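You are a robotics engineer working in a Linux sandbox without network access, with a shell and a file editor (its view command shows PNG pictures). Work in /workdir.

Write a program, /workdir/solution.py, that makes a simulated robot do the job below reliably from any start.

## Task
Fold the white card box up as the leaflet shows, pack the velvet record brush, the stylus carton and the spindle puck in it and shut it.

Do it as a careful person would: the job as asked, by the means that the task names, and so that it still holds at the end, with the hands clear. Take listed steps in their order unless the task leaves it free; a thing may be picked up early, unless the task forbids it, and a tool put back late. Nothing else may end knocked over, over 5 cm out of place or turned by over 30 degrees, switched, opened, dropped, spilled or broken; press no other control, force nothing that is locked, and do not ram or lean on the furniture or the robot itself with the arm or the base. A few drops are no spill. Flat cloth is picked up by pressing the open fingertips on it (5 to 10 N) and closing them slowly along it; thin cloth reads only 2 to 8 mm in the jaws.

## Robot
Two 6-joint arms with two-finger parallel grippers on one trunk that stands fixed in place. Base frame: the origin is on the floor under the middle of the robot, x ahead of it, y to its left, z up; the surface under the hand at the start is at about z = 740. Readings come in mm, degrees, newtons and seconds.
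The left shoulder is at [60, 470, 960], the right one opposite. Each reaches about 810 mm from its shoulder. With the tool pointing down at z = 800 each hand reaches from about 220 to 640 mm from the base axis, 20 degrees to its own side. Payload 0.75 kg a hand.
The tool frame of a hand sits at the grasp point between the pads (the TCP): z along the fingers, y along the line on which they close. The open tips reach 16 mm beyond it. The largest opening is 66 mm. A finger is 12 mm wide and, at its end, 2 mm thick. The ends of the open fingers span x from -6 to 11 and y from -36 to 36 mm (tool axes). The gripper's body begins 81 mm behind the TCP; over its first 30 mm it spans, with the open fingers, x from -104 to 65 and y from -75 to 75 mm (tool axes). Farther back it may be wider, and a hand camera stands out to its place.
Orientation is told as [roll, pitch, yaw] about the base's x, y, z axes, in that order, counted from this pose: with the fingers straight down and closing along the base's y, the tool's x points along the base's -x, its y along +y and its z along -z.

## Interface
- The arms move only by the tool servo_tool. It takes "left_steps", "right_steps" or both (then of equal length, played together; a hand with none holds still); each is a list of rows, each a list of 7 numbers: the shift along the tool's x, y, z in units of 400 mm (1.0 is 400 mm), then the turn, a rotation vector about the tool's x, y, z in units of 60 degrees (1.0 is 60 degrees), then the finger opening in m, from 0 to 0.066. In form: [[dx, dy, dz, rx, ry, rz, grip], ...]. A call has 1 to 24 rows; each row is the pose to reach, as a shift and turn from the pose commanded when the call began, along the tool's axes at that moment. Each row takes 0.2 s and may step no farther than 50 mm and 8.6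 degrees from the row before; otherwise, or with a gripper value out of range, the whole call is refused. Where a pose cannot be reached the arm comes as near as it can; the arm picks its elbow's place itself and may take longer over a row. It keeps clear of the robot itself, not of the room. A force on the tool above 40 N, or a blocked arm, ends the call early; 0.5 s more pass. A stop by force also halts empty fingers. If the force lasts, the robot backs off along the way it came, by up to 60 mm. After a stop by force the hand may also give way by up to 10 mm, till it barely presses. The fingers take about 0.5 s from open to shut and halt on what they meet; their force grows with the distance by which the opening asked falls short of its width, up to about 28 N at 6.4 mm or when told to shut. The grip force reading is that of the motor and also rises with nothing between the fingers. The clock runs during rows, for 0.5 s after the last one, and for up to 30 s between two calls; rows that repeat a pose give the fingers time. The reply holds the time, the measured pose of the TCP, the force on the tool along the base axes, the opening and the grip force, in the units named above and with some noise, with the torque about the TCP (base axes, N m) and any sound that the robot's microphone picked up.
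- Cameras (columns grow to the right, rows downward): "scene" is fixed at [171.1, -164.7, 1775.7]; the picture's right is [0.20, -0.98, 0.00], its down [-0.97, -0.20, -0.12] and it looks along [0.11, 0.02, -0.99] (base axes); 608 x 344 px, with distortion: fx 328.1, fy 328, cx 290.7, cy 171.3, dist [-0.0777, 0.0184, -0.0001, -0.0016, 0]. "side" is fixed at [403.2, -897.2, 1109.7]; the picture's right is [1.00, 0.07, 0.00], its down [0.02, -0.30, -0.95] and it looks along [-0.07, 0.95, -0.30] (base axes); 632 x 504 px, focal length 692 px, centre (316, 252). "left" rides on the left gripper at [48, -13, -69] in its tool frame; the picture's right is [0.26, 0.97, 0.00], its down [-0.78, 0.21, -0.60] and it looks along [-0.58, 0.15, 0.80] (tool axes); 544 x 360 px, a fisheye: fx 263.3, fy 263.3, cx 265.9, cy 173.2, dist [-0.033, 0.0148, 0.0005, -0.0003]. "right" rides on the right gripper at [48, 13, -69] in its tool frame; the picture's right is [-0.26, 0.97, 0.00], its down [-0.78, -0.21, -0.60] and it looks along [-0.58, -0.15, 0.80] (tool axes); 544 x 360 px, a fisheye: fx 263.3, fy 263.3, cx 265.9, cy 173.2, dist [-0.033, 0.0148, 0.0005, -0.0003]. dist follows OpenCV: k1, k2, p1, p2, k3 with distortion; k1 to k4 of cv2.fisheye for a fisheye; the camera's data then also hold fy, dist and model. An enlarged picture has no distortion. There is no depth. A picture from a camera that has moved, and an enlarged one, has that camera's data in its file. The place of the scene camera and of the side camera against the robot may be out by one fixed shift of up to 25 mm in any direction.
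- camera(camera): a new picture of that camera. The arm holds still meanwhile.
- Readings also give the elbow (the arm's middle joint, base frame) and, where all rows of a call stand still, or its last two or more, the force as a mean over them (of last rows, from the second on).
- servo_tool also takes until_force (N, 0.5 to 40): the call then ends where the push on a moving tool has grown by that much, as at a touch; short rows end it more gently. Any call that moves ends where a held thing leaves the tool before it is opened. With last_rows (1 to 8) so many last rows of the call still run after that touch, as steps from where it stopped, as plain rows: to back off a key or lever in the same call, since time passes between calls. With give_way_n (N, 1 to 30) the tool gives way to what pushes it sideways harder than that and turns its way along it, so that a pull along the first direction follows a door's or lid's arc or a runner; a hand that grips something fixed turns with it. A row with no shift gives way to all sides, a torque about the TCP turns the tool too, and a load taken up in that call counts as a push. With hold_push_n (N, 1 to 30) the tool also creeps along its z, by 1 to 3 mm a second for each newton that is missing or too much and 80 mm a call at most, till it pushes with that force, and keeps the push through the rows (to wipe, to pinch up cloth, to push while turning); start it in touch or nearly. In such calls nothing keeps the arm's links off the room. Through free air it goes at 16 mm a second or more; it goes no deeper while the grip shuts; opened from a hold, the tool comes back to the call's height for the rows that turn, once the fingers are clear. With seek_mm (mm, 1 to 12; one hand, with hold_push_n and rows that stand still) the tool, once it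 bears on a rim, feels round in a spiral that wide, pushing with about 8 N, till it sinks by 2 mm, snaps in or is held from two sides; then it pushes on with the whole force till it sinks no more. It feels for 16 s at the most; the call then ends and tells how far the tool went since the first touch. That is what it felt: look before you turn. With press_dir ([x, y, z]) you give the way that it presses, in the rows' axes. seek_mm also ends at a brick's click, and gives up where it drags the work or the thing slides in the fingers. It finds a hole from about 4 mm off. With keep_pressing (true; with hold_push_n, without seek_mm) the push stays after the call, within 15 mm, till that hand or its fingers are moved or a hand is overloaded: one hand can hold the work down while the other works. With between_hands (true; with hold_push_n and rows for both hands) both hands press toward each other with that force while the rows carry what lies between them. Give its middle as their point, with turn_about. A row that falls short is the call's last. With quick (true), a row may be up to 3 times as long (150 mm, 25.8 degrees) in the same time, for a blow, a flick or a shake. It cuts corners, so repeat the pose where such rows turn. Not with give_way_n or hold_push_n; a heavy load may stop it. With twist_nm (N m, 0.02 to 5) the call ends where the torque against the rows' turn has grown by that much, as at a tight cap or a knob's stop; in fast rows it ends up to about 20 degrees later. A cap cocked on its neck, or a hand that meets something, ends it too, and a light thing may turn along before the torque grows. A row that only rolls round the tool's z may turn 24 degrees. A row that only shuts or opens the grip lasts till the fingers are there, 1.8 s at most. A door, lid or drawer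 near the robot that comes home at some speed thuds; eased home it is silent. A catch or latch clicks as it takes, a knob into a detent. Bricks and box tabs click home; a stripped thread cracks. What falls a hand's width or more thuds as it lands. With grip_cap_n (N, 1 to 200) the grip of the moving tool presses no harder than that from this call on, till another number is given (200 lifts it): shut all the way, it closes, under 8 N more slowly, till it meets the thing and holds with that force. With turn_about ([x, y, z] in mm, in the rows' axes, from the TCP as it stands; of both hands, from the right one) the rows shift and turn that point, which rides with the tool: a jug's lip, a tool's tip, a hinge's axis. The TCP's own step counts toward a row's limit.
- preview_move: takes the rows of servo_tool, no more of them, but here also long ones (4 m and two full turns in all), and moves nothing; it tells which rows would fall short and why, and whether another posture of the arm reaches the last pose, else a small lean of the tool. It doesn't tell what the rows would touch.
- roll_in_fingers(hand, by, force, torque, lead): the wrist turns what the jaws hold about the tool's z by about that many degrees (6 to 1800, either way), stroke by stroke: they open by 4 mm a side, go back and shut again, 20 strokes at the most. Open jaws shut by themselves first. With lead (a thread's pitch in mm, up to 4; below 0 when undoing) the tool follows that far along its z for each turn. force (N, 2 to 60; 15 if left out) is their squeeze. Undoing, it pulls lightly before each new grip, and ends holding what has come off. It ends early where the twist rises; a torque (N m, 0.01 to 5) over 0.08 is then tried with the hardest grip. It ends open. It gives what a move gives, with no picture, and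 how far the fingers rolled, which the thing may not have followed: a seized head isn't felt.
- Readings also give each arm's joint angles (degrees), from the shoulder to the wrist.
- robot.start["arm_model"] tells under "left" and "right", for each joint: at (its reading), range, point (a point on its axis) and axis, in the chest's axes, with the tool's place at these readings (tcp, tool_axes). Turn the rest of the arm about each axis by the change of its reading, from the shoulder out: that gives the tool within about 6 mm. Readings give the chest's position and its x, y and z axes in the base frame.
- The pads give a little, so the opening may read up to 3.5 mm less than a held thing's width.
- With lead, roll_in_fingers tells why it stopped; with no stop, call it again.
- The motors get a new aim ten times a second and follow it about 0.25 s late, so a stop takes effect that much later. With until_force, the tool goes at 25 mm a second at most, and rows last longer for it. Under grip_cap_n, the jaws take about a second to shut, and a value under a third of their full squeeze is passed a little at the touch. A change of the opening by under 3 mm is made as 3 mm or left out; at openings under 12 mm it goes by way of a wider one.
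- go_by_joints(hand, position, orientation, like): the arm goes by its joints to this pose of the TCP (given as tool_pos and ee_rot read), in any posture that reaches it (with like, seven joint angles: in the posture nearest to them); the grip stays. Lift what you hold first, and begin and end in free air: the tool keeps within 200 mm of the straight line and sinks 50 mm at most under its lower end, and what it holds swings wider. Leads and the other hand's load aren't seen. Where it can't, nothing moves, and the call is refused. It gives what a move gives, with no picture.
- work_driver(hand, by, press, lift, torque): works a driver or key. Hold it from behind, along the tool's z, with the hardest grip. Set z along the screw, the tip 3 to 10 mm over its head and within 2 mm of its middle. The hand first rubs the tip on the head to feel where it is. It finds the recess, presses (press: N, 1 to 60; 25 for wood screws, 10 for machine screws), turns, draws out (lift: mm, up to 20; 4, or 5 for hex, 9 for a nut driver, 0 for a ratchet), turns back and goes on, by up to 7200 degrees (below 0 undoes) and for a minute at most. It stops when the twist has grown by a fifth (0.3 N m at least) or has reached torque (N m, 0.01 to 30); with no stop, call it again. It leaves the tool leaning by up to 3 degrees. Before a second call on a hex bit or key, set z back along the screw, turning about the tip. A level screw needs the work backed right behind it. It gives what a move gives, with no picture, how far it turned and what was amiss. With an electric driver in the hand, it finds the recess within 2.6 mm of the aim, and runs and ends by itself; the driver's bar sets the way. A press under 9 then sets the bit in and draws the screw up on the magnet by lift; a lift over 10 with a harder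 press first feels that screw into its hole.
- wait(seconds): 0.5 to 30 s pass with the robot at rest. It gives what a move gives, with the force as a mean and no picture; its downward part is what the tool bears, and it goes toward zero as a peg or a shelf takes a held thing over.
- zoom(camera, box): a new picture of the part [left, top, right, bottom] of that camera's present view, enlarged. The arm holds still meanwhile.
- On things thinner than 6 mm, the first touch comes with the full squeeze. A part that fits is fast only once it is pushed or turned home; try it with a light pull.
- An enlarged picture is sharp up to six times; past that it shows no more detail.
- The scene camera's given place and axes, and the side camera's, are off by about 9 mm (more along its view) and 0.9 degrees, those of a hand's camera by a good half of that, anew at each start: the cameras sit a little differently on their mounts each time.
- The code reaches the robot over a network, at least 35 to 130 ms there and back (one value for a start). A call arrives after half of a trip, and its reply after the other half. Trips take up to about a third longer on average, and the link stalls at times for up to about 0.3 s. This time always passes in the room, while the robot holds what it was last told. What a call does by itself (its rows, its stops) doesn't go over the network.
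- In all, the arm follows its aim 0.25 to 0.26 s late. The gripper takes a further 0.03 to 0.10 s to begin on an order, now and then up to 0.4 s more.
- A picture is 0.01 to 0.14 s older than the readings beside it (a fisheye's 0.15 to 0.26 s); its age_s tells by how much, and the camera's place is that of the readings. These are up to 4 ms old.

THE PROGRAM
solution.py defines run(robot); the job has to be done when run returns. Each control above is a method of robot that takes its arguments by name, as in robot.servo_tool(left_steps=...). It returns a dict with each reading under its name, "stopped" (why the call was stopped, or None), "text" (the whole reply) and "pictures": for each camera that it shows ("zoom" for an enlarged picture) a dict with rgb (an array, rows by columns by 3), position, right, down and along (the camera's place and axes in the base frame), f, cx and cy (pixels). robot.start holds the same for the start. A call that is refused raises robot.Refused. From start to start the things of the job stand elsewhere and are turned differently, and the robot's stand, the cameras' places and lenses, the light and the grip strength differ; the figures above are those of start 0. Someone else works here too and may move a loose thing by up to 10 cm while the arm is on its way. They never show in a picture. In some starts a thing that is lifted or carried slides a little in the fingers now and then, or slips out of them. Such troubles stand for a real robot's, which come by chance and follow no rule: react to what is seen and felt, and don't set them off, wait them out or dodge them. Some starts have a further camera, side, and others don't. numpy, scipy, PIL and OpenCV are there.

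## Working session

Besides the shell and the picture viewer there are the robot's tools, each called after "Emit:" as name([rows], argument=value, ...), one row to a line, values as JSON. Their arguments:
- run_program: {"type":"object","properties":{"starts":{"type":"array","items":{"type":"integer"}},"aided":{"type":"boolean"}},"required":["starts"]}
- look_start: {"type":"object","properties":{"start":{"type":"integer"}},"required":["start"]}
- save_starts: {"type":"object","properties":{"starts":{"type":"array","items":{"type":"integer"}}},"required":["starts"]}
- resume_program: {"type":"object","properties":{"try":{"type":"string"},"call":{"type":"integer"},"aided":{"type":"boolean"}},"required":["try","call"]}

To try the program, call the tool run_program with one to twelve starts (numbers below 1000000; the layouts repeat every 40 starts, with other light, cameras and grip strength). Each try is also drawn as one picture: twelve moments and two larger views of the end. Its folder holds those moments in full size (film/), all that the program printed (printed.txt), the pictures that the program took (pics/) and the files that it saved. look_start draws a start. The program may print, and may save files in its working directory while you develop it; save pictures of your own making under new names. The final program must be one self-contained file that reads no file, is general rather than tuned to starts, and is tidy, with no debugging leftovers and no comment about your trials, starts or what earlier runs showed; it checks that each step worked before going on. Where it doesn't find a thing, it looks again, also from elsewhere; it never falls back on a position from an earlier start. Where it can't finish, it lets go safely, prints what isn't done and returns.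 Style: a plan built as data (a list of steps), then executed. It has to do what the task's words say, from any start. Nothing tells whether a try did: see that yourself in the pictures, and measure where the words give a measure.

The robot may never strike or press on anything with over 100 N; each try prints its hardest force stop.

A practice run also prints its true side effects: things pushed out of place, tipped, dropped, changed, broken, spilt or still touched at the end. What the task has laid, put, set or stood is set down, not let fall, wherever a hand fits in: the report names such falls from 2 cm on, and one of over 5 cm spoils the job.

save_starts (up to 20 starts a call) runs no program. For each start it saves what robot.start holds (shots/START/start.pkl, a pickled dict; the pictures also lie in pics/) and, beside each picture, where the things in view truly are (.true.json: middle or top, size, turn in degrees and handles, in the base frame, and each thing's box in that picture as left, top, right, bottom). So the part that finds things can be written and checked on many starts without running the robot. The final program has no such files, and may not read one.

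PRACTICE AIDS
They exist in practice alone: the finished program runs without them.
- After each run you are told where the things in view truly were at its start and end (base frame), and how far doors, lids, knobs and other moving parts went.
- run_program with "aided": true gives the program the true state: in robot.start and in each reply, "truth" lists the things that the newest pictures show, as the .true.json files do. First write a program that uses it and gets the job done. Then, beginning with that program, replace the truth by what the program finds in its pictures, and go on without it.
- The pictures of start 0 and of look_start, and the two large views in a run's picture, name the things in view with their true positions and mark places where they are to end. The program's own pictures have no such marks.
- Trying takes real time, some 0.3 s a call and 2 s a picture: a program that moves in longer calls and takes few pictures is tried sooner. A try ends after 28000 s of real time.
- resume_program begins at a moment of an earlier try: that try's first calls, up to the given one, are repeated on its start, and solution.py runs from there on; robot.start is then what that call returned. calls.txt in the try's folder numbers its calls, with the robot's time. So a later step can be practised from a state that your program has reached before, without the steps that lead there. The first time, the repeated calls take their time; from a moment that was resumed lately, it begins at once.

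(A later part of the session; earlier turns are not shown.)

View /workdir/pics/a.png

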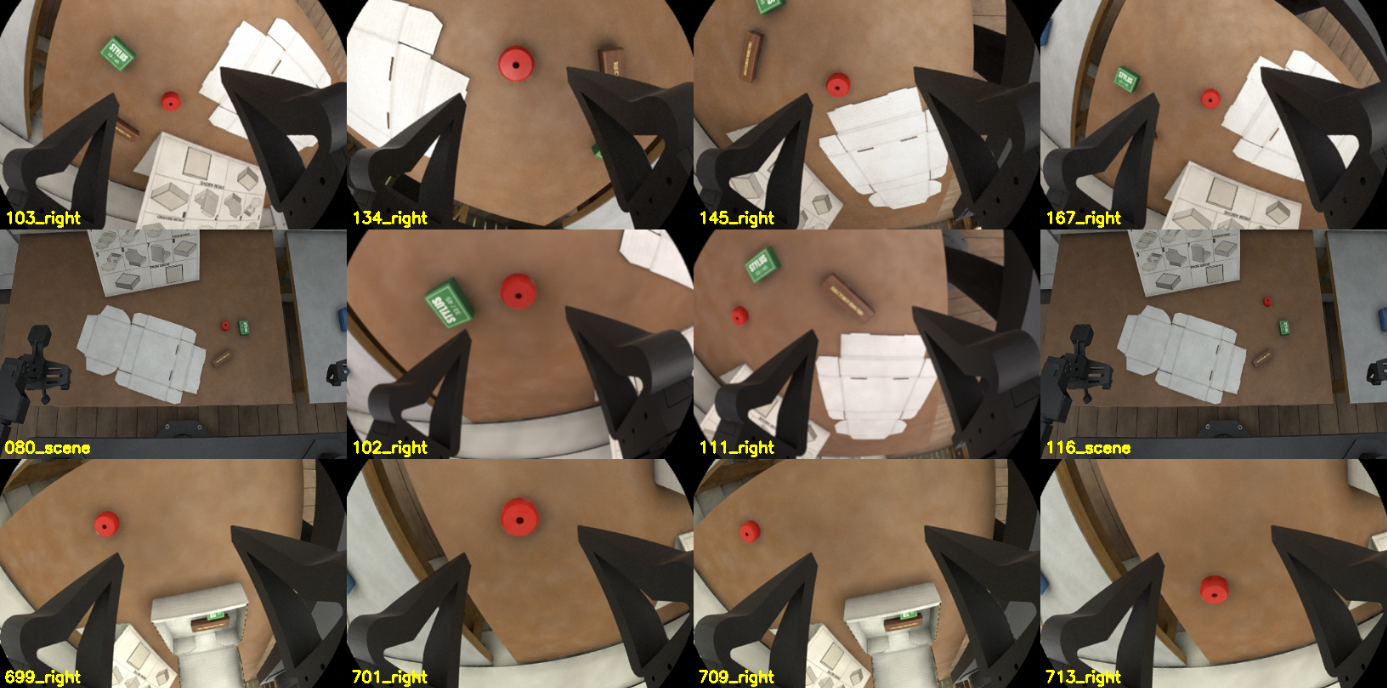

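View /workdir/pics/leaf.png

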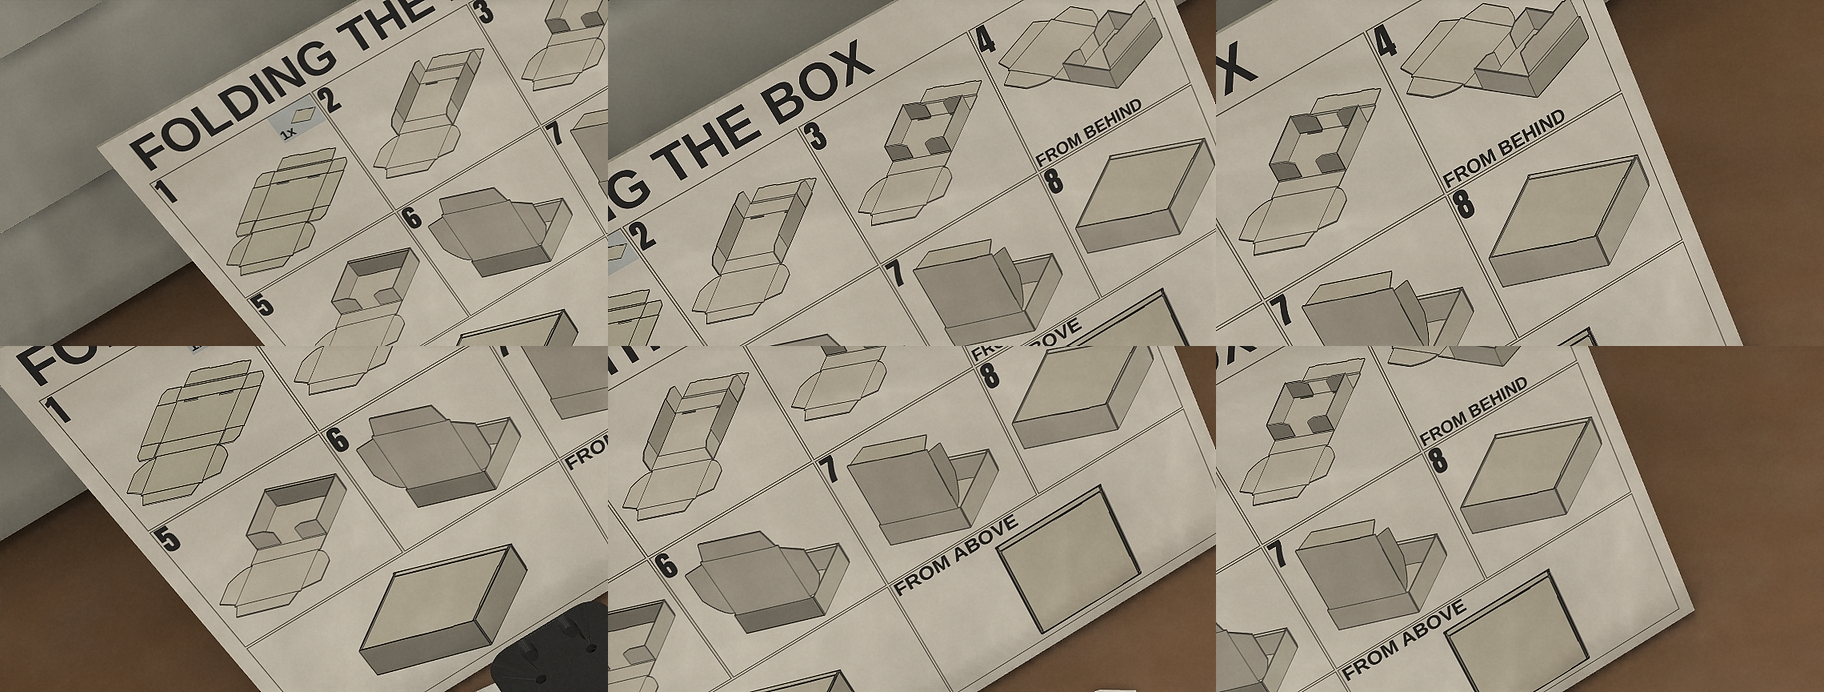

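```bash
cd /workdir; mkdir -p bak/src_119 && cp src/*.py bak/src_119/ && cat src/*.py > solution.py && python3 -m py_compile solution.py && awk 'length>130' solution.py | wc -l; sed -n 1,175p src/i_fold.py
```

```text
5


# ---------------------------------------------------------------- folding with one hand

SET_SHARE = 0.63                    # how much of a further bend a crease keeps
PRESS = 20.0
DWELL = 9.0                         # seconds for which a crease is held bent, so that it keeps more


def rim_in_hand(length, angle, inset, roll):
    """Where a panel's rim lies from the inner finger's end: across the jaws and up along them."""
    rim = np.array([length * cosd(angle) + inset, length * sind(angle) - CARD / 2])
    return rim @ [cosd(roll), sind(roll)], rim @ [-sind(roll), cosd(roll)]


def span_at(length, angle, inset, roll):
    """The span at which the outer finger holds a panel at this angle."""
    if angle - roll > 90:
        return (CARD / 2 * (1 + cosd(angle)) + inset * sind(angle)) / sind(angle - roll)
    across, up = rim_in_hand(length, angle, inset, roll)
    return across + CARD / 2 * sind(angle - roll) - 0.07 * max(up, 0)


@dataclass
class Pinch(Step):
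    """Fold a panel up stroke by stroke, far beyond the angle at which it is to rest.

    The inner finger holds the card down beside the crease. The outer one sticks to the panel's rim
    and takes it along while the hand rolls over the inner finger's end.
    """
    name: str
    rest: float                     # the least angle at which it is to rest
    bend: float                     # how far a stroke bends it at the most
    squeeze: float = None           # how far a last squeeze bends it, where the strokes are not enough
    deep: float = 44.0              # how far from the crease the inner finger stands for that
    flip: int = 1
    along: float = 0.0
    station: tuple = MAIN_STATION
    hand = "left"
    inset = 40.0

    @property
    def title(self):
        return f"fold the {self.name}"

    @property
    def length(self):
        return PANELS[self.name].length

    @property
    def ranges(self):
        return [{self.name: (0, 104)}] + [{ear: (-56, 8)} for ear in carried_by(self.name)[1:]]

    def angle(self, box):
        return max(box.angle[self.name], 0)

    def aim(self, crease, inset, z, roll, span, **rest):
        axes = crease.axes @ Ry(-roll) @ Rz(-90 * self.flip) @ DOWN
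        return Aim(crease(-inset, self.along, z), axes, span, -self.flip, **rest)

    def poses(self, box):
        crease = box.crease(self.name)
        stages = [(4, 1.5, -2.7, WIDE), (4, 60, 0, WIDE), (4, 1.5, 30, WIDE)] + [(self.deep, 1.5, 45, 16)] * (self.bend > 90)
        return [(self.hand, self.aim(crease, *stage)) for stage in stages]

    def done(self, job):
        return self.angle(job.box) >= job.enough(self.name, self.rest)

    def do(self, job):
        hand, more = self.hand, 0.0
        for _ in range(9):
            bring(job, self)
            job.watch(other(hand))
            job.approach(hand, self.aim(job.box.crease(self.name), min(self.inset, 20), 0, 0, WIDE), other(hand))
            squeezing, last = self.squeeze and self.angle(job.box) > 68, False
            try:
                if squeezing:
                    last = self.press_over(job, min(self.squeeze + more, self.squeeze + 6))
                else:
                    last = self.stroke(job, self.bend + more) and not self.squeeze
            except Trouble as trouble:
                print(f"A stroke on the {self.name} broke off: {trouble}")
            job.bends[self.name] += last
            for _ in range(3):
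                with suppress(Trouble):
                    self.come_off(job)
                    break
            job.hover(hand, job.arms[hand].aim)
            job.look(*HANDS, ranges=self.ranges[:None if squeezing else 1])
            if self.done(job):
                return
            more += last * min((self.rest + 2 - self.angle(job.box)) / SET_SHARE, 8)

    def set_on(self, job, deepest, roll):
        """Set the open hand astride the panel and press. Returns the crease as the hand has found it, and the inset."""
        angle, crease = self.angle(job.box), Box(job.box.place).crease(self.name)
        inset = min(WIDE - self.length * cosd(angle) - CARD / 2 * sind(angle) - 4.3, deepest)
        job.press(self.hand, self.aim(crease, inset, CARD / 2, roll, WIDE), PRESS)
        u, along, z = crease.local(job.arms[self.hand].aim.point)
        return crease.child((0, along - self.along, z), np.eye(3)), -u

    def come_off(self, job):
        """Roll the fingers upright before the push ends, for a rolled one may take the card along.

        They open on the way: opened wide at once, the outer one would catch on the panel's rim and lever it back.
        """
        arm, crease = job.arms[self.hand], Box(job.box.place).crease(self.name)
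        level = self.aim(crease, 0, 0, 0, WIDE)
        erect = level.axes[:, 2] @ arm.aim.axes[:, 2]
        held = replace(arm.aim.seen_as(level), span=arm.opening, grip=None, push=-0.8 * PRESS * (erect < cosd(10)) * Z)
        eased = min(max(self.length * cosd(65) - crease.local(held.point)[0] * erect, held.span + 4), WIDE)
        opening = [replace(held, span=span) for span in np.linspace(held.span, eased, int((eased - held.span) / 6) + 2)]
        upright = replace(level, point=held.point, push=held.push)
        job.arms.move(self.hand, *opening, rest=0)
        job.arms.move(self.hand, replace(held.toward(upright, 0.85), span=WIDE, grip=None),
                      upright.moved(8 * Z, push=np.zeros(3)), grip_cap_n=200)
        arm.bias[:] = 0

    def stroke(self, job, goal):
        """Returns whether the stroke was to reach the goal."""
        arms, hand, length, start = job.arms, self.hand, self.length, self.angle(job.box)
        first, last, cap, short = (-2.7, 30, 10, 8) if start < 10 else (0, 45, 7, 5)
        crease, inset = self.set_on(job, self.inset, first)
        push, up = crease.axes @ [-4, 0, -PRESS], rim_in_hand(length, start, inset, first)[1]
        path = []
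        for roll in np.linspace(first, last, int((last - first) / 2.9) + 1):
            angle = roll + np.degrees(np.arcsin(min((up + inset * sind(roll) + CARD / 2 * cosd(roll)) / length, 0.9999)))
            span = span_at(length, angle, inset, roll)
            path.append(self.aim(crease, inset, 1.2 * sind(roll), roll, span, grip=span - short,
                                 push=push - 0.7 * cap * sind(roll) * Z))
            if angle > goal:
                break
        arms.move(hand, path[0], rest=3, grip_cap_n=cap)
        arms.move(hand, *path[1:], rest=0)
        if inset > 19 and goal > max(angle, 125) and span > span_at(length, goal - 6, inset, roll):
            spans = np.linspace(span, span_at(length, goal, inset, roll), int(span / 5) + 2)[1:]
            arms.move(hand, *(self.aim(crease, inset, 1.2 * sind(roll), roll, s, grip=s - 4, push=push) for s in spans),
                      rest=3, grip_cap_n=16)
            arms.wait(DWELL)
            angle = goal
        return angle >= goal

    def press_over(self, job, goal):
        """Lean the outer finger on the upright panel and squeeze it down."""
        arms, hand = job.arms, self.hand
        crease, inset = self.set_on(job, self.deep, 0)

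        def rolled(span, inward=2, **rest):
            return self.aim(crease, inset, 1.2 * sind(45), 45, span, push=crease.axes @ [-inward, 0, -PRESS], **rest)

        half_way = span_at(self.length, 136, inset, 45)
        arms.move(hand, rolled(WIDE), swing=4)
        arms.move(hand, *map(rolled, np.linspace(WIDE, half_way, 8)[1:]), rest=2)
        slid_to = -crease.local(arms[hand].now(rolled(half_way)).point)[0]
        end = span_at(self.length, goal, min(inset, slid_to + 1), 45) - 1
        spans = end + 2 + (half_way - end - 2) * 0.75 ** np.arange(1, 12)
        arms.move(hand, *(rolled(span, 3, grip=end) for span in spans), grip_cap_n=20)
        arms.wait(DWELL)
        return True


@dataclass
class Curl(Pinch):
    """Bend the front wall's far end up a little, so that a finger gets under it."""
    hand = "right"
    inset = 3.5
    ranges = [{"wall top": (0, 18)}]

    def angle(self, box):
        return max(box.angle["wall top"] + box.angle["inner wall"], 0)


# ---------------------------------------------------------------- folding with both hands

def hold_down(job, hand, where, force=16.0, flat=True):
```

Emit:
run_program(starts=[629,630,631,632,633,634,635,636,637,638,639])

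```text
start 629: the program ran to its end; ended at 1994 s after 798 calls; force stops 0; side effects: none; picture: runs/119_start629/film.png
truly, at the start (base frame, mm): white card box middle [283.0, 120.0, 741.0], turned 31.0 degrees; velvet record brush middle [570.0, -174.0, 750.0], turned 24.0 degrees; white card box inside top [283.0, 122.0, 743.0], turned 31.0 degrees; stylus carton middle [525.0, 2.0, 749.0], turned -111.0 degrees; spindle puck middle [261.0, -122.0, 748.0], turned -180.0 degrees; white card box right side middle [380.0, 179.0, 741.0], turned to -0.0 degrees (shut 90.0, open 0.0); white card box front wall middle [339.0, 28.0, 741.0], turned to -0.0 degrees (shut 90.0, open 0.0); white card box right front ear middle [436.0, 86.0, 741.0], turned to -0.0 degrees (shut 90.0, open 0.0); white card box back wall middle [228.0, 213.0, 741.0], turned to -0.0 degrees (shut 90.0, open 0.0); white card box left front ear middle [242.0, -30.0, 741.0], turned to -0.0 degrees (shut 90.0, open 0.0); white card box right back ear middle [325.0, 271.0, 741.0], turned to 0.0 degrees (shut 90.0, open 0.0); white card box wall top middle [355.0, 2.0, 741.0], turned to -0.0 degrees (shut 90.0, open 0.0); white card box left side middle [186.0, 62.0, 741.0], turned to 0.0 degrees (shut 90.0, open 0.0); white card box inner wall middle [370.0, -23.0, 741.0], turned to -0.0 degrees (shut 90.0, open 0.0); white card box left back ear middle [131.0, 154.0, 741.0], turned to 0.0 degrees (shut 90.0, open 0.0); white card box lid middle [175.0, 301.0, 741.0], turned to -0.0 degrees (shut 90.0, open 0.0)
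truly, at the end (base frame, mm): white card box middle [401.0, -3.0, 741.0], turned 3.0 degrees; velvet record brush middle [381.0, 13.0, 753.0], turned 2.0 degrees; white card box inside top [401.0, -1.0, 743.0], turned 3.0 degrees; stylus carton middle [372.0, -42.0, 752.0], turned -87.0 degrees; spindle puck middle [432.0, -38.0, 751.0], turned 90.0 degrees; box leaflet middle [631.0, 271.0, 873.0], turned -93.0 degrees; patching spool middle [296.0, -740.0, 767.0], turned -90.0 degrees; notions tin middle [426.0, -720.0, 757.0], turned -90.0 degrees; white card box wall top middle [404.0, -81.0, 795.0], turned to 89.8 degrees (shut 90.0, open 0.0); white card box left front ear middle [347.0, -84.0, 768.0], turned to 89.6 degrees (shut 90.0, open 0.0); white card box back wall middle [397.0, 80.0, 768.0], turned to 87.6 degrees (shut 90.0, open 0.0); white card box front wall middle [405.0, -85.0, 768.0], turned to 89.5 degrees (shut 90.0, open 0.0); white card box left back ear middle [340.0, 73.0, 768.0], turned to 89.5 degrees (shut 90.0, open 0.0); white card box inner wall middle [404.0, -78.0, 768.0], turned to 89.4 degrees (shut 90.0, open 0.0); white card box lid flap middle [404.0, -73.0, 772.0], turned to 87.2 degrees (shut 90.0, open 0.0); white card box right back ear middle [455.0, 78.0, 768.0], turned to 89.5 degrees (shut 90.0, open 0.0)
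truly, parts that move: white card box right side turns from 90 (shut) to 0 (open) degrees: -0 at the start, -0 to 155.8 on the way, 90.1 at the end; white card box front wall turns from 90 (shut) to 0 (open) degrees: -0 at the start, -0.1 to 90.5 on the way, 89.5 at the end; white card box right front ear turns from 90 (shut) to 0 (open) degrees: -0 at the start, -64.3 to 161.6 on the way, 89.6 at the end; white card box back wall turns from 90 (shut) to 0 (open) degrees: -0 at the start, -0.1 to 90.6 on the way, 87.6 at the end; white card box left front ear turns from 90 (shut) to 0 (open) degrees: -0 at the start, -66.4 to 159.6 on the way, 89.6 at the end; white card box right back ear turns from 90 (shut) to 0 (open) degrees: 0 at the start, -64.2 to 167.9 on the way, 89.5 at the end; white card box wall top turns from 90 (shut) to 0 (open) degrees: -0 at the start, -0.1 to 97.4 on the way, 89.8 at the end; white card box left side turns from 90 (shut) to 0 (open) degrees: 0 at the start, 0 to 156.5 on the way, 90.1 at the end
The box is folded, packed and shut.

start 630: the program ran to its end; ended at 2053 s after 889 calls; force stops 0; side effects: none; picture: runs/119_start630/film.png
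truly, at the start (base frame, mm): white card box middle [272.0, 195.0, 741.0], turned 27.0 degrees; velvet record brush middle [351.0, -126.0, 750.0], turned -92.0 degrees; white card box inside top [271.0, 196.0, 743.0], turned 27.0 degrees; stylus carton middle [261.0, -62.0, 749.0], turned 174.0 degrees; spindle puck middle [356.0, -41.0, 748.0], turned 85.0 degrees; white card box inner wall middle [349.0, 46.0, 741.0], turned to -0.0 degrees (shut 90.0, open 0.0); white card box wall top middle [335.0, 72.0, 741.0], turned to -0.0 degrees (shut 90.0, open 0.0); white card box front wall middle [321.0, 99.0, 741.0], turned to -0.0 degrees (shut 90.0, open 0.0); white card box left front ear middle [221.0, 47.0, 741.0], turned to -0.0 degrees (shut 90.0, open 0.0); white card box right side middle [372.0, 247.0, 741.0], turned to -0.0 degrees (shut 90.0, open 0.0); white card box right front ear middle [421.0, 151.0, 741.0], turned to -0.0 degrees (shut 90.0, open 0.0); white card box left side middle [171.0, 143.0, 741.0], turned to 0.0 degrees (shut 90.0, open 0.0); white card box back wall middle [222.0, 291.0, 741.0], turned to -0.0 degrees (shut 90.0, open 0.0); white card box right back ear middle [322.0, 342.0, 741.0], turned to 0.0 degrees (shut 90.0, open 0.0); box leaflet middle [624.0, 148.0, 873.0], turned -99.0 degrees; white card box lid middle [174.0, 382.0, 741.0], turned to -0.0 degrees (shut 90.0, open 0.0)
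truly, at the end (base frame, mm): white card box middle [402.0, -6.0, 741.0], turned -2.0 degrees; velvet record brush middle [389.0, 9.0, 753.0], turned 178.0 degrees; white card box inside top [402.0, -5.0, 743.0], turned -2.0 degrees; stylus carton middle [371.0, -43.0, 752.0], turned -92.0 degrees; spindle puck middle [430.0, -45.0, 751.0], turned -8.0 degrees; patching spool middle [296.0, -690.0, 767.0], turned -90.0 degrees; notions tin middle [426.0, -670.0, 757.0], turned -90.0 degrees; white card box wall top middle [399.0, -85.0, 794.0], turned to 90.7 degrees (shut 90.0, open 0.0); white card box front wall middle [399.0, -88.0, 768.0], turned to 89.5 degrees (shut 90.0, open 0.0); white card box left front ear middle [342.0, -83.0, 768.0], turned to 89.6 degrees (shut 90.0, open 0.0); white card box inner wall middle [399.0, -81.0, 768.0], turned to 88.5 degrees (shut 90.0, open 0.0); white card box lid flap middle [399.0, -77.0, 774.0], turned to 87.9 degrees (shut 90.0, open 0.0); white card box right front ear middle [456.0, -87.0, 768.0], turned to 89.6 degrees (shut 90.0, open 0.0); white card box back wall middle [405.0, 76.0, 768.0], turned to 87.6 degrees (shut 90.0, open 0.0); box leaflet middle [625.0, 148.0, 873.0], turned -98.0 degrees
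truly, parts that move: white card box inner wall turns from 90 (shut) to 0 (open) degrees: -0 at the start, -0 to 111.1 on the way, 88.5 at the end; white card box wall top turns from 90 (shut) to 0 (open) degrees: -0 at the start, -0.2 to 97.1 on the way, 90.7 at the end; white card box front wall turns from 90 (shut) to 0 (open) degrees: -0 at the start, -0.1 to 90.5 on the way, 89.5 at the end; white card box left front ear turns from 90 (shut) to 0 (open) degrees: -0 at the start, -55.1 to 158.9 on the way, 89.6 at the end; white card box right side turns from 90 (shut) to 0 (open) degrees: -0 at the start, -0 to 157.6 on the way, 90.1 at the end; white card box right front ear turns from 90 (shut) to 0 (open) degrees: -0 at the start, -69.2 to 159 on the way, 89.6 at the end; white card box left side turns from 90 (shut) to 0 (open) degrees: 0 at the start, 0 to 153.7 on the way, 90.1 at the end; white card box back wall turns from 90 (shut) to 0 (open) degrees: -0 at the start, -0.1 to 90.5 on the way, 87.6 at the end
The box is folded, packed and shut.

start 631: the program ran to its end; ended at 1834 s after 738 calls; force stops 0; side effects: none; picture: runs/119_start631/film.png
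truly, at the start (base frame, mm): white card box middle [289.0, 127.0, 741.0], turned 15.0 degrees; velvet record brush middle [308.0, -204.0, 750.0], turned 60.0 degrees; white card box inside top [288.0, 129.0, 743.0], turned 15.0 degrees; stylus carton middle [527.0, -49.0, 749.0], turned -83.0 degrees; spindle puck middle [468.0, -210.0, 748.0], turned -25.0 degrees; white card box right side middle [398.0, 157.0, 741.0], turned to -0.0 degrees (shut 90.0, open 0.0); white card box right back ear middle [370.0, 261.0, 741.0], turned to 0.0 degrees (shut 90.0, open 0.0); white card box back wall middle [261.0, 232.0, 741.0], turned to -0.0 degrees (shut 90.0, open 0.0); white card box right front ear middle [426.0, 53.0, 741.0], turned to -0.0 degrees (shut 90.0, open 0.0); white card box front wall middle [317.0, 23.0, 741.0], turned to -0.0 degrees (shut 90.0, open 0.0); white card box wall top middle [325.0, -6.0, 741.0], turned to -0.0 degrees (shut 90.0, open 0.0); white card box right lid wing middle [332.0, 361.0, 741.0], turned to 0.0 degrees (shut 90.0, open 0.0); white card box inner wall middle [333.0, -35.0, 741.0], turned to -0.0 degrees (shut 90.0, open 0.0); white card box left side middle [180.0, 98.0, 741.0], turned to -0.0 degrees (shut 90.0, open 0.0); white card box lid middle [234.0, 331.0, 741.0], turned to 0.0 degrees (shut 90.0, open 0.0); box leaflet middle [659.0, 227.0, 873.0], turned -93.0 degrees
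truly, at the end (base frame, mm): white card box middle [398.0, 1.0, 741.0], turned -2.0 degrees; velvet record brush middle [380.0, 17.0, 753.0], turned -2.0 degrees; white card box inside top [398.0, 2.0, 743.0], turned -2.0 degrees; stylus carton middle [367.0, -30.0, 752.0], turned -91.0 degrees; spindle puck middle [427.0, -36.0, 751.0], turned -120.0 degrees; patching spool middle [296.0, -740.0, 767.0], turned -90.0 degrees; notions tin middle [426.0, -720.0, 757.0], turned -90.0 degrees; white card box wall top middle [396.0, -78.0, 795.0], turned to 90.2 degrees (shut 90.0, open 0.0); white card box left front ear middle [339.0, -76.0, 768.0], turned to 89.6 degrees (shut 90.0, open 0.0); white card box front wall middle [396.0, -81.0, 768.0], turned to 89.5 degrees (shut 90.0, open 0.0); white card box left back ear middle [343.0, 81.0, 768.0], turned to 89.5 degrees (shut 90.0, open 0.0); box leaflet middle [659.0, 227.0, 873.0], turned -93.0 degrees; white card box inner wall middle [396.0, -74.0, 768.0], turned to 89.1 degrees (shut 90.0, open 0.0); white card box back wall middle [400.0, 83.0, 768.0], turned to 87.6 degrees (shut 90.0, open 0.0); white card box lid flap middle [396.0, -70.0, 772.0], turned to 87.2 degrees (shut 90.0, open 0.0); white card box right front ear middle [453.0, -79.0, 768.0], turned to 89.6 degrees (shut 90.0, open 0.0)
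truly, parts that move: white card box right side turns from 90 (shut) to 0 (open) degrees: -0 at the start, -0 to 157 on the way, 90.1 at the end; white card box right back ear turns from 90 (shut) to 0 (open) degrees: 0 at the start, -69.1 to 168.1 on the way, 89.5 at the end; white card box back wall turns from 90 (shut) to 0 (open) degrees: -0 at the start, -0.1 to 90.6 on the way, 87.6 at the end; white card box right front ear turns from 90 (shut) to 0 (open) degrees: -0 at the start, -69.2 to 160.5 on the way, 89.6 at the end; white card box front wall turns from 90 (shut) to 0 (open) degrees: -0 at the start, -0.1 to 90.5 on the way, 89.5 at the end; white card box wall top turns from 90 (shut) to 0 (open) degrees: -0 at the start, -0.1 to 98 on the way, 90.2 at the end; white card box right lid wing turns from 90 (shut) to 0 (open) degrees: 0 at the start, 0 to 161.4 on the way, 95.9 at the end; white card box inner wall turns from 90 (shut) to 0 (open) degrees: -0 at the start, -0 to 110.1 on the way, 89.1 at the end
While trying to make room for folding: the fingers have missed the spindle puck
A stroke on the right side broke off: stopped in row 2 (left hand): the held thing left the tool; the commanded pose is now the measured one
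The box is folded, packed and shut.

start 632: the program ran to its end; ended at 1635 s after 699 calls; force stops 0; side effects: none; picture: runs/119_start632/film.png
truly, at the start (base frame, mm): white card box middle [279.0, 93.0, 741.0], turned -34.0 degrees; velvet record brush middle [469.0, -354.0, 750.0], turned 12.0 degrees; white card box inside top [280.0, 95.0, 743.0], turned -34.0 degrees; stylus carton middle [418.0, -163.0, 749.0], turned -100.0 degrees; spindle puck middle [437.0, -95.0, 748.0], turned 105.0 degrees; white card box back wall middle [340.0, 183.0, 741.0], turned to -0.0 degrees (shut 90.0, open 0.0); white card box front wall middle [218.0, 4.0, 741.0], turned to -0.0 degrees (shut 90.0, open 0.0); white card box left side middle [186.0, 157.0, 741.0], turned to -0.0 degrees (shut 90.0, open 0.0); white card box right side middle [373.0, 29.0, 741.0], turned to -0.0 degrees (shut 90.0, open 0.0); white card box wall top middle [201.0, -21.0, 741.0], turned to -0.0 degrees (shut 90.0, open 0.0); white card box left back ear middle [247.0, 246.0, 741.0], turned to 0.0 degrees (shut 90.0, open 0.0); white card box right back ear middle [433.0, 118.0, 741.0], turned to 0.0 degrees (shut 90.0, open 0.0); white card box right front ear middle [312.0, -59.0, 741.0], turned to -0.0 degrees (shut 90.0, open 0.0); white card box inner wall middle [185.0, -45.0, 741.0], turned to -0.0 degrees (shut 90.0, open 0.0); white card box lid middle [398.0, 268.0, 741.0], turned to 0.0 degrees (shut 90.0, open 0.0); white card box left lid wing middle [316.0, 328.0, 741.0], turned to 0.0 degrees (shut 90.0, open 0.0)
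truly, at the end (base frame, mm): white card box middle [404.0, 6.0, 741.0], turned -2.0 degrees; velvet record brush middle [398.0, 23.0, 753.0], turned -2.0 degrees; white card box inside top [404.0, 8.0, 743.0], turned -2.0 degrees; stylus carton middle [369.0, -32.0, 752.0], turned -92.0 degrees; spindle puck middle [431.0, -29.0, 751.0], turned -168.0 degrees; white card box left back ear middle [349.0, 87.0, 768.0], turned to 89.5 degrees (shut 90.0, open 0.0); white card box wall top middle [401.0, -72.0, 795.0], turned to 89.9 degrees (shut 90.0, open 0.0); white card box back wall middle [406.0, 89.0, 768.0], turned to 87.6 degrees (shut 90.0, open 0.0); white card box front wall middle [401.0, -75.0, 768.0], turned to 89.5 degrees (shut 90.0, open 0.0); white card box inner wall middle [401.0, -68.0, 768.0], turned to 89.3 degrees (shut 90.0, open 0.0); white card box lid flap middle [401.0, -64.0, 772.0], turned to 87.2 degrees (shut 90.0, open 0.0); white card box right back ear middle [463.0, 83.0, 768.0], turned to 89.5 degrees (shut 90.0, open 0.0); white card box right front ear middle [458.0, -74.0, 768.0], turned to 89.6 degrees (shut 90.0, open 0.0)
truly, parts that move: white card box back wall turns from 90 (shut) to 0 (open) degrees: -0 at the start, -0.3 to 90.5 on the way, 87.6 at the end; white card box front wall turns from 90 (shut) to 0 (open) degrees: -0 at the start, -0.1 to 90.5 on the way, 89.5 at the end; white card box left side turns from 90 (shut) to 0 (open) degrees: -0 at the start, -0 to 159.9 on the way, 90.9 at the end; white card box right side turns from 90 (shut) to 0 (open) degrees: -0 at the start, -0 to 157.1 on the way, 90.1 at the end; white card box wall top turns from 90 (shut) to 0 (open) degrees: -0 at the start, -0.2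 to 97.4 on the way, 89.9 at the end; white card box left back ear turns from 90 (shut) to 0 (open) degrees: 0 at the start, -75.1 to 169.2 on the way, 89.5 at the end; white card box right back ear turns from 90 (shut) to 0 (open) degrees: 0 at the start, -68.1 to 167.6 on the way, 89.5 at the end; white card box right front ear turns from 90 (shut) to 0 (open) degrees: -0 at the start, -68.2 to 157.9 on the way, 89.6 at the end
The box is folded, packed and shut.

start 633: the program ran to its end; ended at 1749 s after 728 calls; force stops 0; side effects: none; picture: runs/119_start633/film.png
truly, at the start (base frame, mm): white card box middle [424.0, 198.0, 741.0], turned -7.0 degrees; velvet record brush middle [360.0, -144.0, 750.0], turned 90.0 degrees; white card box inside top [424.0, 200.0, 743.0], turned -7.0 degrees; stylus carton middle [504.0, -47.0, 749.0], turned 52.0 degrees; spindle puck middle [442.0, -224.0, 748.0], turned -168.0 degrees; white card box left front ear middle [299.0, 105.0, 741.0], turned to -0.0 degrees (shut 90.0, open 0.0); white card box inner wall middle [404.0, 32.0, 741.0], turned to -0.0 degrees (shut 90.0, open 0.0); white card box left side middle [312.0, 212.0, 741.0], turned to -0.0 degrees (shut 90.0, open 0.0); white card box front wall middle [411.0, 91.0, 741.0], turned to -0.0 degrees (shut 90.0, open 0.0); white card box wall top middle [408.0, 61.0, 741.0], turned to -0.0 degrees (shut 90.0, open 0.0); white card box left back ear middle [325.0, 319.0, 741.0], turned to 0.0 degrees (shut 90.0, open 0.0); white card box right front ear middle [523.0, 78.0, 741.0], turned to -0.0 degrees (shut 90.0, open 0.0); white card box back wall middle [437.0, 306.0, 741.0], turned to -0.0 degrees (shut 90.0, open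 0.0); white card box right side middle [537.0, 185.0, 741.0], turned to -0.0 degrees (shut 90.0, open 0.0)
truly, at the end (base frame, mm): white card box middle [396.0, 0.0, 741.0], turned -1.0 degrees; velvet record brush middle [375.0, 18.0, 753.0], turned 178.0 degrees; white card box inside top [396.0, 2.0, 743.0], turned -1.0 degrees; stylus carton middle [368.0, -42.0, 752.0], turned -92.0 degrees; spindle puck middle [423.0, -39.0, 751.0], turned 100.0 degrees; patching spool middle [446.0, -740.0, 767.0], turned -90.0 degrees; white card box wall top middle [395.0, -78.0, 794.0], turned to 91.6 degrees (shut 90.0, open 0.0); white card box left back ear middle [341.0, 80.0, 768.0], turned to 89.5 degrees (shut 90.0, open 0.0); white card box left front ear middle [337.0, -77.0, 768.0], turned to 89.6 degrees (shut 90.0, open 0.0); white card box front wall middle [394.0, -82.0, 768.0], turned to 89.5 degrees (shut 90.0, open 0.0); white card box back wall middle [398.0, 83.0, 768.0], turned to 87.6 degrees (shut 90.0, open 0.0); white card box inner wall middle [395.0, -74.0, 768.0], turned to 87.7 degrees (shut 90.0, open 0.0); white card box lid flap middle [395.0, -70.0, 772.0], turned to 87.2 degrees (shut 90.0, open 0.0); white card box right front ear middle [452.0, -79.0, 768.0], turned to 89.6 degrees (shut 90.0, open 0.0); white card box right back ear middle [455.0, 78.0, 768.0], turned to 89.5 degrees (shut 90.0, open 0.0)
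truly, parts that move: white card box left front ear turns from 90 (shut) to 0 (open) degrees: -0 at the start, -67.8 to 160.8 on the way, 89.6 at the end; white card box inner wall turns from 90 (shut) to 0 (open) degrees: -0 at the start, -0 to 109.4 on the way, 87.7 at the end; white card box left side turns from 90 (shut) to 0 (open) degrees: -0 at the start, -0 to 157.1 on the way, 90 at the end; white card box front wall turns from 90 (shut) to 0 (open) degrees: -0 at the start, -0.1 to 90.5 on the way, 89.5 at the end; white card box wall top turns from 90 (shut) to 0 (open) degrees: -0 at the start, -0.1 to 97.9 on the way, 91.6 at the end; white card box left back ear turns from 90 (shut) to 0 (open) degrees: 0 at the start, -67.8 to 166.9 on the way, 89.5 at the end; white card box right front ear turns from 90 (shut) to 0 (open) degrees: -0 at the start, -78.9 to 159.2 on the way, 89.6 at the end; white card box back wall turns from 90 (shut) to 0 (open) degrees: -0 at the start, -0.2 to 90.6 on the way, 87.6 at the end
The box is folded, packed and shut.

start 634: the program ran to its end; ended at 1641 s after 689 calls; force stops 0; side effects: none; picture: runs/119_start634/film.png
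truly, at the start (base frame, mm): white card box middle [268.0, 146.0, 741.0], turned 16.0 degrees; velvet record brush middle [254.0, -168.0, 750.0], turned -17.0 degrees; white card box inside top [268.0, 148.0, 743.0], turned 16.0 degrees; stylus carton middle [370.0, -131.0, 749.0], turned 15.0 degrees; spindle puck middle [457.0, -137.0, 748.0], turned 140.0 degrees; white card box right side middle [377.0, 176.0, 741.0], turned to -0.0 degrees (shut 90.0, open 0.0); white card box right front ear middle [406.0, 73.0, 741.0], turned to -0.0 degrees (shut 90.0, open 0.0); white card box right back ear middle [348.0, 280.0, 741.0], turned to 0.0 degrees (shut 90.0, open 0.0); white card box front wall middle [297.0, 42.0, 741.0], turned to -0.0 degrees (shut 90.0, open 0.0); white card box wall top middle [305.0, 13.0, 741.0], turned to -0.0 degrees (shut 90.0, open 0.0); white card box back wall middle [239.0, 250.0, 741.0], turned to -0.0 degrees (shut 90.0, open 0.0); box leaflet middle [638.0, 214.0, 873.0], turned -78.0 degrees; white card box inner wall middle [313.0, -15.0, 741.0], turned to -0.0 degrees (shut 90.0, open 0.0); white card box left side middle [159.0, 116.0, 741.0], turned to 0.0 degrees (shut 90.0, open 0.0); white card box right lid wing middle [310.0, 380.0, 741.0], turned to 0.0 degrees (shut 90.0, open 0.0); white card box left front ear middle [188.0, 12.0, 741.0], turned to -0.0 degrees (shut 90.0, open 0.0)
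truly, at the end (base frame, mm): white card box middle [397.0, 3.0, 741.0], turned -2.0 degrees; velvet record brush middle [379.0, 18.0, 753.0], turned -2.0 degrees; white card box inside top [398.0, 5.0, 743.0], turned -2.0 degrees; stylus carton middle [364.0, -33.0, 752.0], turned -92.0 degrees; spindle puck middle [424.0, -36.0, 751.0], turned -131.0 degrees; patching spool middle [296.0, -740.0, 767.0], turned -90.0 degrees; notions tin middle [426.0, -720.0, 757.0], turned -90.0 degrees; white card box wall top middle [395.0, -76.0, 795.0], turned to 90.3 degrees (shut 90.0, open 0.0); box leaflet middle [638.0, 214.0, 873.0], turned -78.0 degrees; white card box front wall middle [395.0, -79.0, 768.0], turned to 89.5 degrees (shut 90.0, open 0.0); white card box left front ear middle [338.0, -73.0, 768.0], turned to 89.6 degrees (shut 90.0, open 0.0); white card box back wall middle [400.0, 86.0, 768.0], turned to 87.7 degrees (shut 90.0, open 0.0); white card box inner wall middle [395.0, -72.0, 768.0], turned to 88.9 degrees (shut 90.0, open 0.0); white card box lid flap middle [395.0, -67.0, 770.0], turned to 86.7 degrees (shut 90.0, open 0.0); white card box right front ear middle [452.0, -77.0, 768.0], turned to 89.6 degrees (shut 90.0, open 0.0); white card box right back ear middle [457.0, 79.0, 768.0], turned to 89.5 degrees (shut 90.0, open 0.0)
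truly, parts that move: white card box right side turns from 90 (shut) to 0 (open) degrees: -0 at the start, -0 to 157.8 on the way, 90 at the end; white card box right front ear turns from 90 (shut) to 0 (open) degrees: -0 at the start, -68.4 to 157.8 on the way, 89.6 at the end; white card box right back ear turns from 90 (shut) to 0 (open) degrees: 0 at the start, -68.4 to 168.2 on the way, 89.5 at the end; white card box front wall turns from 90 (shut) to 0 (open) degrees: -0 at the start, -0.1 to 90.5 on the way, 89.5 at the end; white card box wall top turns from 90 (shut) to 0 (open) degrees: -0 at the start, -0.3 to 97.3 on the way, 90.3 at the end; white card box back wall turns from 90 (shut) to 0 (open) degrees: -0 at the start, -0.1 to 90.6 on the way, 87.7 at the end; white card box inner wall turns from 90 (shut) to 0 (open) degrees: -0 at the start, -0 to 110.1 on the way, 88.9 at the end; white card box left side turns from 90 (shut) to 0 (open) degrees: 0 at the start, 0 to 151.9 on the way, 90.1 at the end
The box is folded, packed and shut.

start 635: the program ran to its end; ended at 1911 s after 766 calls; force stops 0; side effects: none; picture: runs/119_start635/film.png
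truly, at the start (base frame, mm): white card box middle [346.0, 142.0, 741.0], turned 22.0 degrees; velvet record brush middle [564.0, -40.0, 750.0], turned 56.0 degrees; white card box inside top [345.0, 144.0, 743.0], turned 22.0 degrees; stylus carton middle [232.0, -199.0, 749.0], turned -108.0 degrees; spindle puck middle [383.0, -141.0, 748.0], turned 82.0 degrees; white card box inner wall middle [408.0, -14.0, 741.0], turned to -0.0 degrees (shut 90.0, open 0.0); white card box wall top middle [397.0, 14.0, 741.0], turned to -0.0 degrees (shut 90.0, open 0.0); white card box front wall middle [386.0, 41.0, 741.0], turned to -0.0 degrees (shut 90.0, open 0.0); white card box left front ear middle [281.0, 0.0, 741.0], turned to -0.0 degrees (shut 90.0, open 0.0); white card box right front ear middle [491.0, 84.0, 741.0], turned to -0.0 degrees (shut 90.0, open 0.0); white card box left side middle [241.0, 100.0, 741.0], turned to 0.0 degrees (shut 90.0, open 0.0); white card box back wall middle [306.0, 243.0, 741.0], turned to -0.0 degrees (shut 90.0, open 0.0); white card box right side middle [451.0, 184.0, 741.0], turned to -0.0 degrees (shut 90.0, open 0.0); white card box left back ear middle [201.0, 200.0, 741.0], turned to 0.0 degrees (shut 90.0, open 0.0); white card box right back ear middle [411.0, 284.0, 741.0], turned to 0.0 degrees (shut 90.0, open 0.0); white card box lid middle [268.0, 338.0, 741.0], turned to -0.0 degrees (shut 90.0, open 0.0)
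truly, at the end (base frame, mm): white card box middle [403.0, -5.0, 741.0], turned 0.0 degrees; velvet record brush middle [386.0, 13.0, 753.0], turned -180.0 degrees; white card box inside top [403.0, -3.0, 743.0], turned 0.0 degrees; stylus carton middle [378.0, -39.0, 752.0], turned -90.0 degrees; spindle puck middle [432.0, -41.0, 751.0], turned -11.0 degrees; white card box wall top middle [403.0, -83.0, 794.0], turned to 90.6 degrees (shut 90.0, open 0.0); white card box left front ear middle [346.0, -83.0, 768.0], turned to 89.6 degrees (shut 90.0, open 0.0); white card box front wall middle [403.0, -86.0, 768.0], turned to 89.5 degrees (shut 90.0, open 0.0); white card box left back ear middle [347.0, 74.0, 768.0], turned to 89.5 degrees (shut 90.0, open 0.0); white card box back wall middle [404.0, 78.0, 768.0], turned to 87.6 degrees (shut 90.0, open 0.0); white card box inner wall middle [403.0, -79.0, 768.0], turned to 88.6 degrees (shut 90.0, open 0.0); patching spool middle [346.0, -790.0, 767.0], turned -90.0 degrees; white card box lid flap middle [403.0, -75.0, 772.0], turned to 87.3 degrees (shut 90.0, open 0.0); white card box right front ear middle [460.0, -83.0, 768.0], turned to 89.6 degrees (shut 90.0, open 0.0); white card box right back ear middle [461.0, 74.0, 768.0], turned to 89.5 degrees (shut 90.0, open 0.0); notions tin middle [476.0, -770.0, 757.0], turned -90.0 degrees
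truly, parts that move: white card box inner wall turns from 90 (shut) to 0 (open) degrees: -0 at the start, -0 to 109.2 on the way, 88.6 at the end; white card box wall top turns from 90 (shut) to 0 (open) degrees: -0 at the start, -0.1 to 97.7 on the way, 90.6 at the end; white card box front wall turns from 90 (shut) to 0 (open) degrees: -0 at the start, -0.1 to 90.5 on the way, 89.5 at the end; white card box left front ear turns from 90 (shut) to 0 (open) degrees: -0 at the start, -53.2 to 158.6 on the way, 89.6 at the end; white card box right front ear turns from 90 (shut) to 0 (open) degrees: -0 at the start, -68.3 to 160.7 on the way, 89.6 at the end; white card box left side turns from 90 (shut) to 0 (open) degrees: 0 at the start, 0 to 153.2 on the way, 90 at the end; white card box back wall turns from 90 (shut) to 0 (open) degrees: -0 at the start, -0.1 to 90.5 on the way, 87.6 at the end; white card box right side turns from 90 (shut) to 0 (open) degrees: -0 at the start, -0 to 157.3 on the way, 89.9 at the end
While trying to make room for folding: the fingers have missed the spindle puck
While trying to make room for folding: a finger has come down on the velvet record brush
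The box is folded, packed and shut.

start 636: the program ran to its end; ended at 1734 s after 713 calls; force stops 0; side effects: none; picture: runs/119_start636/film.png
truly, at the start (base frame, mm): white card box middle [472.0, 201.0, 741.0], turned 17.0 degrees; velvet record brush middle [495.0, -75.0, 750.0], turned -32.0 degrees; white card box inside top [472.0, 202.0, 743.0], turned 17.0 degrees; stylus carton middle [230.0, -67.0, 749.0], turned 75.0 degrees; spindle puck middle [384.0, -28.0, 748.0], turned -68.0 degrees; white card box left back ear middle [333.0, 272.0, 741.0], turned to 0.0 degrees (shut 90.0, open 0.0); white card box left side middle [364.0, 168.0, 741.0], turned to -0.0 degrees (shut 90.0, open 0.0); white card box back wall middle [441.0, 305.0, 741.0], turned to -0.0 degrees (shut 90.0, open 0.0); white card box left lid wing middle [313.0, 377.0, 741.0], turned to 0.0 degrees (shut 90.0, open 0.0); white card box left front ear middle [395.0, 65.0, 741.0], turned to -0.0 degrees (shut 90.0, open 0.0); white card box lid middle [412.0, 403.0, 741.0], turned to 0.0 degrees (shut 90.0, open 0.0); white card box front wall middle [503.0, 97.0, 741.0], turned to -0.0 degrees (shut 90.0, open 0.0); white card box right back ear middle [550.0, 336.0, 741.0], turned to 0.0 degrees (shut 90.0, open 0.0); white card box right side middle [581.0, 233.0, 741.0], turned to -0.0 degrees (shut 90.0, open 0.0); white card box wall top middle [512.0, 68.0, 741.0], turned to -0.0 degrees (shut 90.0, open 0.0); white card box inner wall middle [520.0, 40.0, 741.0], turned to -0.0 degrees (shut 90.0, open 0.0)
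truly, at the end (base frame, mm): white card box middle [403.0, -4.0, 741.0], turned -2.0 degrees; velvet record brush middle [385.0, 12.0, 753.0], turned 178.0 degrees; white card box inside top [403.0, -2.0, 743.0], turned -2.0 degrees; stylus carton middle [378.0, -41.0, 752.0], turned 88.0 degrees; spindle puck middle [450.0, -31.0, 751.0], turned 66.0 degrees; patching spool middle [346.0, -690.0, 767.0], turned -90.0 degrees; notions tin middle [476.0, -670.0, 757.0], turned -90.0 degrees; white card box wall top middle [401.0, -82.0, 795.0], turned to 90.0 degrees (shut 90.0, open 0.0); white card box left back ear middle [349.0, 77.0, 768.0], turned to 89.5 degrees (shut 90.0, open 0.0); white card box back wall middle [406.0, 79.0, 768.0], turned to 87.6 degrees (shut 90.0, open 0.0); white card box left front ear middle [344.0, -80.0, 768.0], turned to 89.6 degrees (shut 90.0, open 0.0); white card box front wall middle [401.0, -86.0, 768.0], turned to 89.5 degrees (shut 90.0, open 0.0); white card box inner wall middle [401.0, -78.0, 768.0], turned to 89.2 degrees (shut 90.0, open 0.0); white card box lid flap middle [401.0, -74.0, 772.0], turned to 87.3 degrees (shut 90.0, open 0.0); white card box right front ear middle [458.0, -84.0, 768.0], turned to 89.6 degrees (shut 90.0, open 0.0); white card box right back ear middle [463.0, 73.0, 768.0], turned to 89.5 degrees (shut 90.0, open 0.0)
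truly, parts that move: white card box left back ear turns from 90 (shut) to 0 (open) degrees: 0 at the start, -49.8 to 167.3 on the way, 89.5 at the end; white card box left side turns from 90 (shut) to 0 (open) degrees: -0 at the start, -0 to 152.2 on the way, 90.2 at the end; white card box back wall turns from 90 (shut) to 0 (open) degrees: -0 at the start, -0.2 to 90.5 on the way, 87.6 at the end; white card box left lid wing turns from 90 (shut) to 0 (open) degrees: 0 at the start, 0 to 158.1 on the way, 93.7 at the end; white card box left front ear turns from 90 (shut) to 0 (open) degrees: -0 at the start, -49.8 to 157.7 on the way, 89.6 at the end; white card box lid turns from 90 (shut) to 0 (open) degrees: 0 at the start, -0.2 to 92.5 on the way, 92.4 at the end; white card box front wall turns from 90 (shut) to 0 (open) degrees: -0 at the start, -0.1 to 90.5 on the way, 89.5 at the end; white card box right back ear turns from 90 (shut) to 0 (open) degrees: 0 at the start, -60 to 167.5 on the way, 89.5 at the end
While trying to make room for folding: the fingers have missed the stylus carton
The box is folded, packed and shut.

start 637: the program ran to its end; ended at 1651 s after 679 calls; force stops 0; side effects: none; picture: runs/119_start637/film.png
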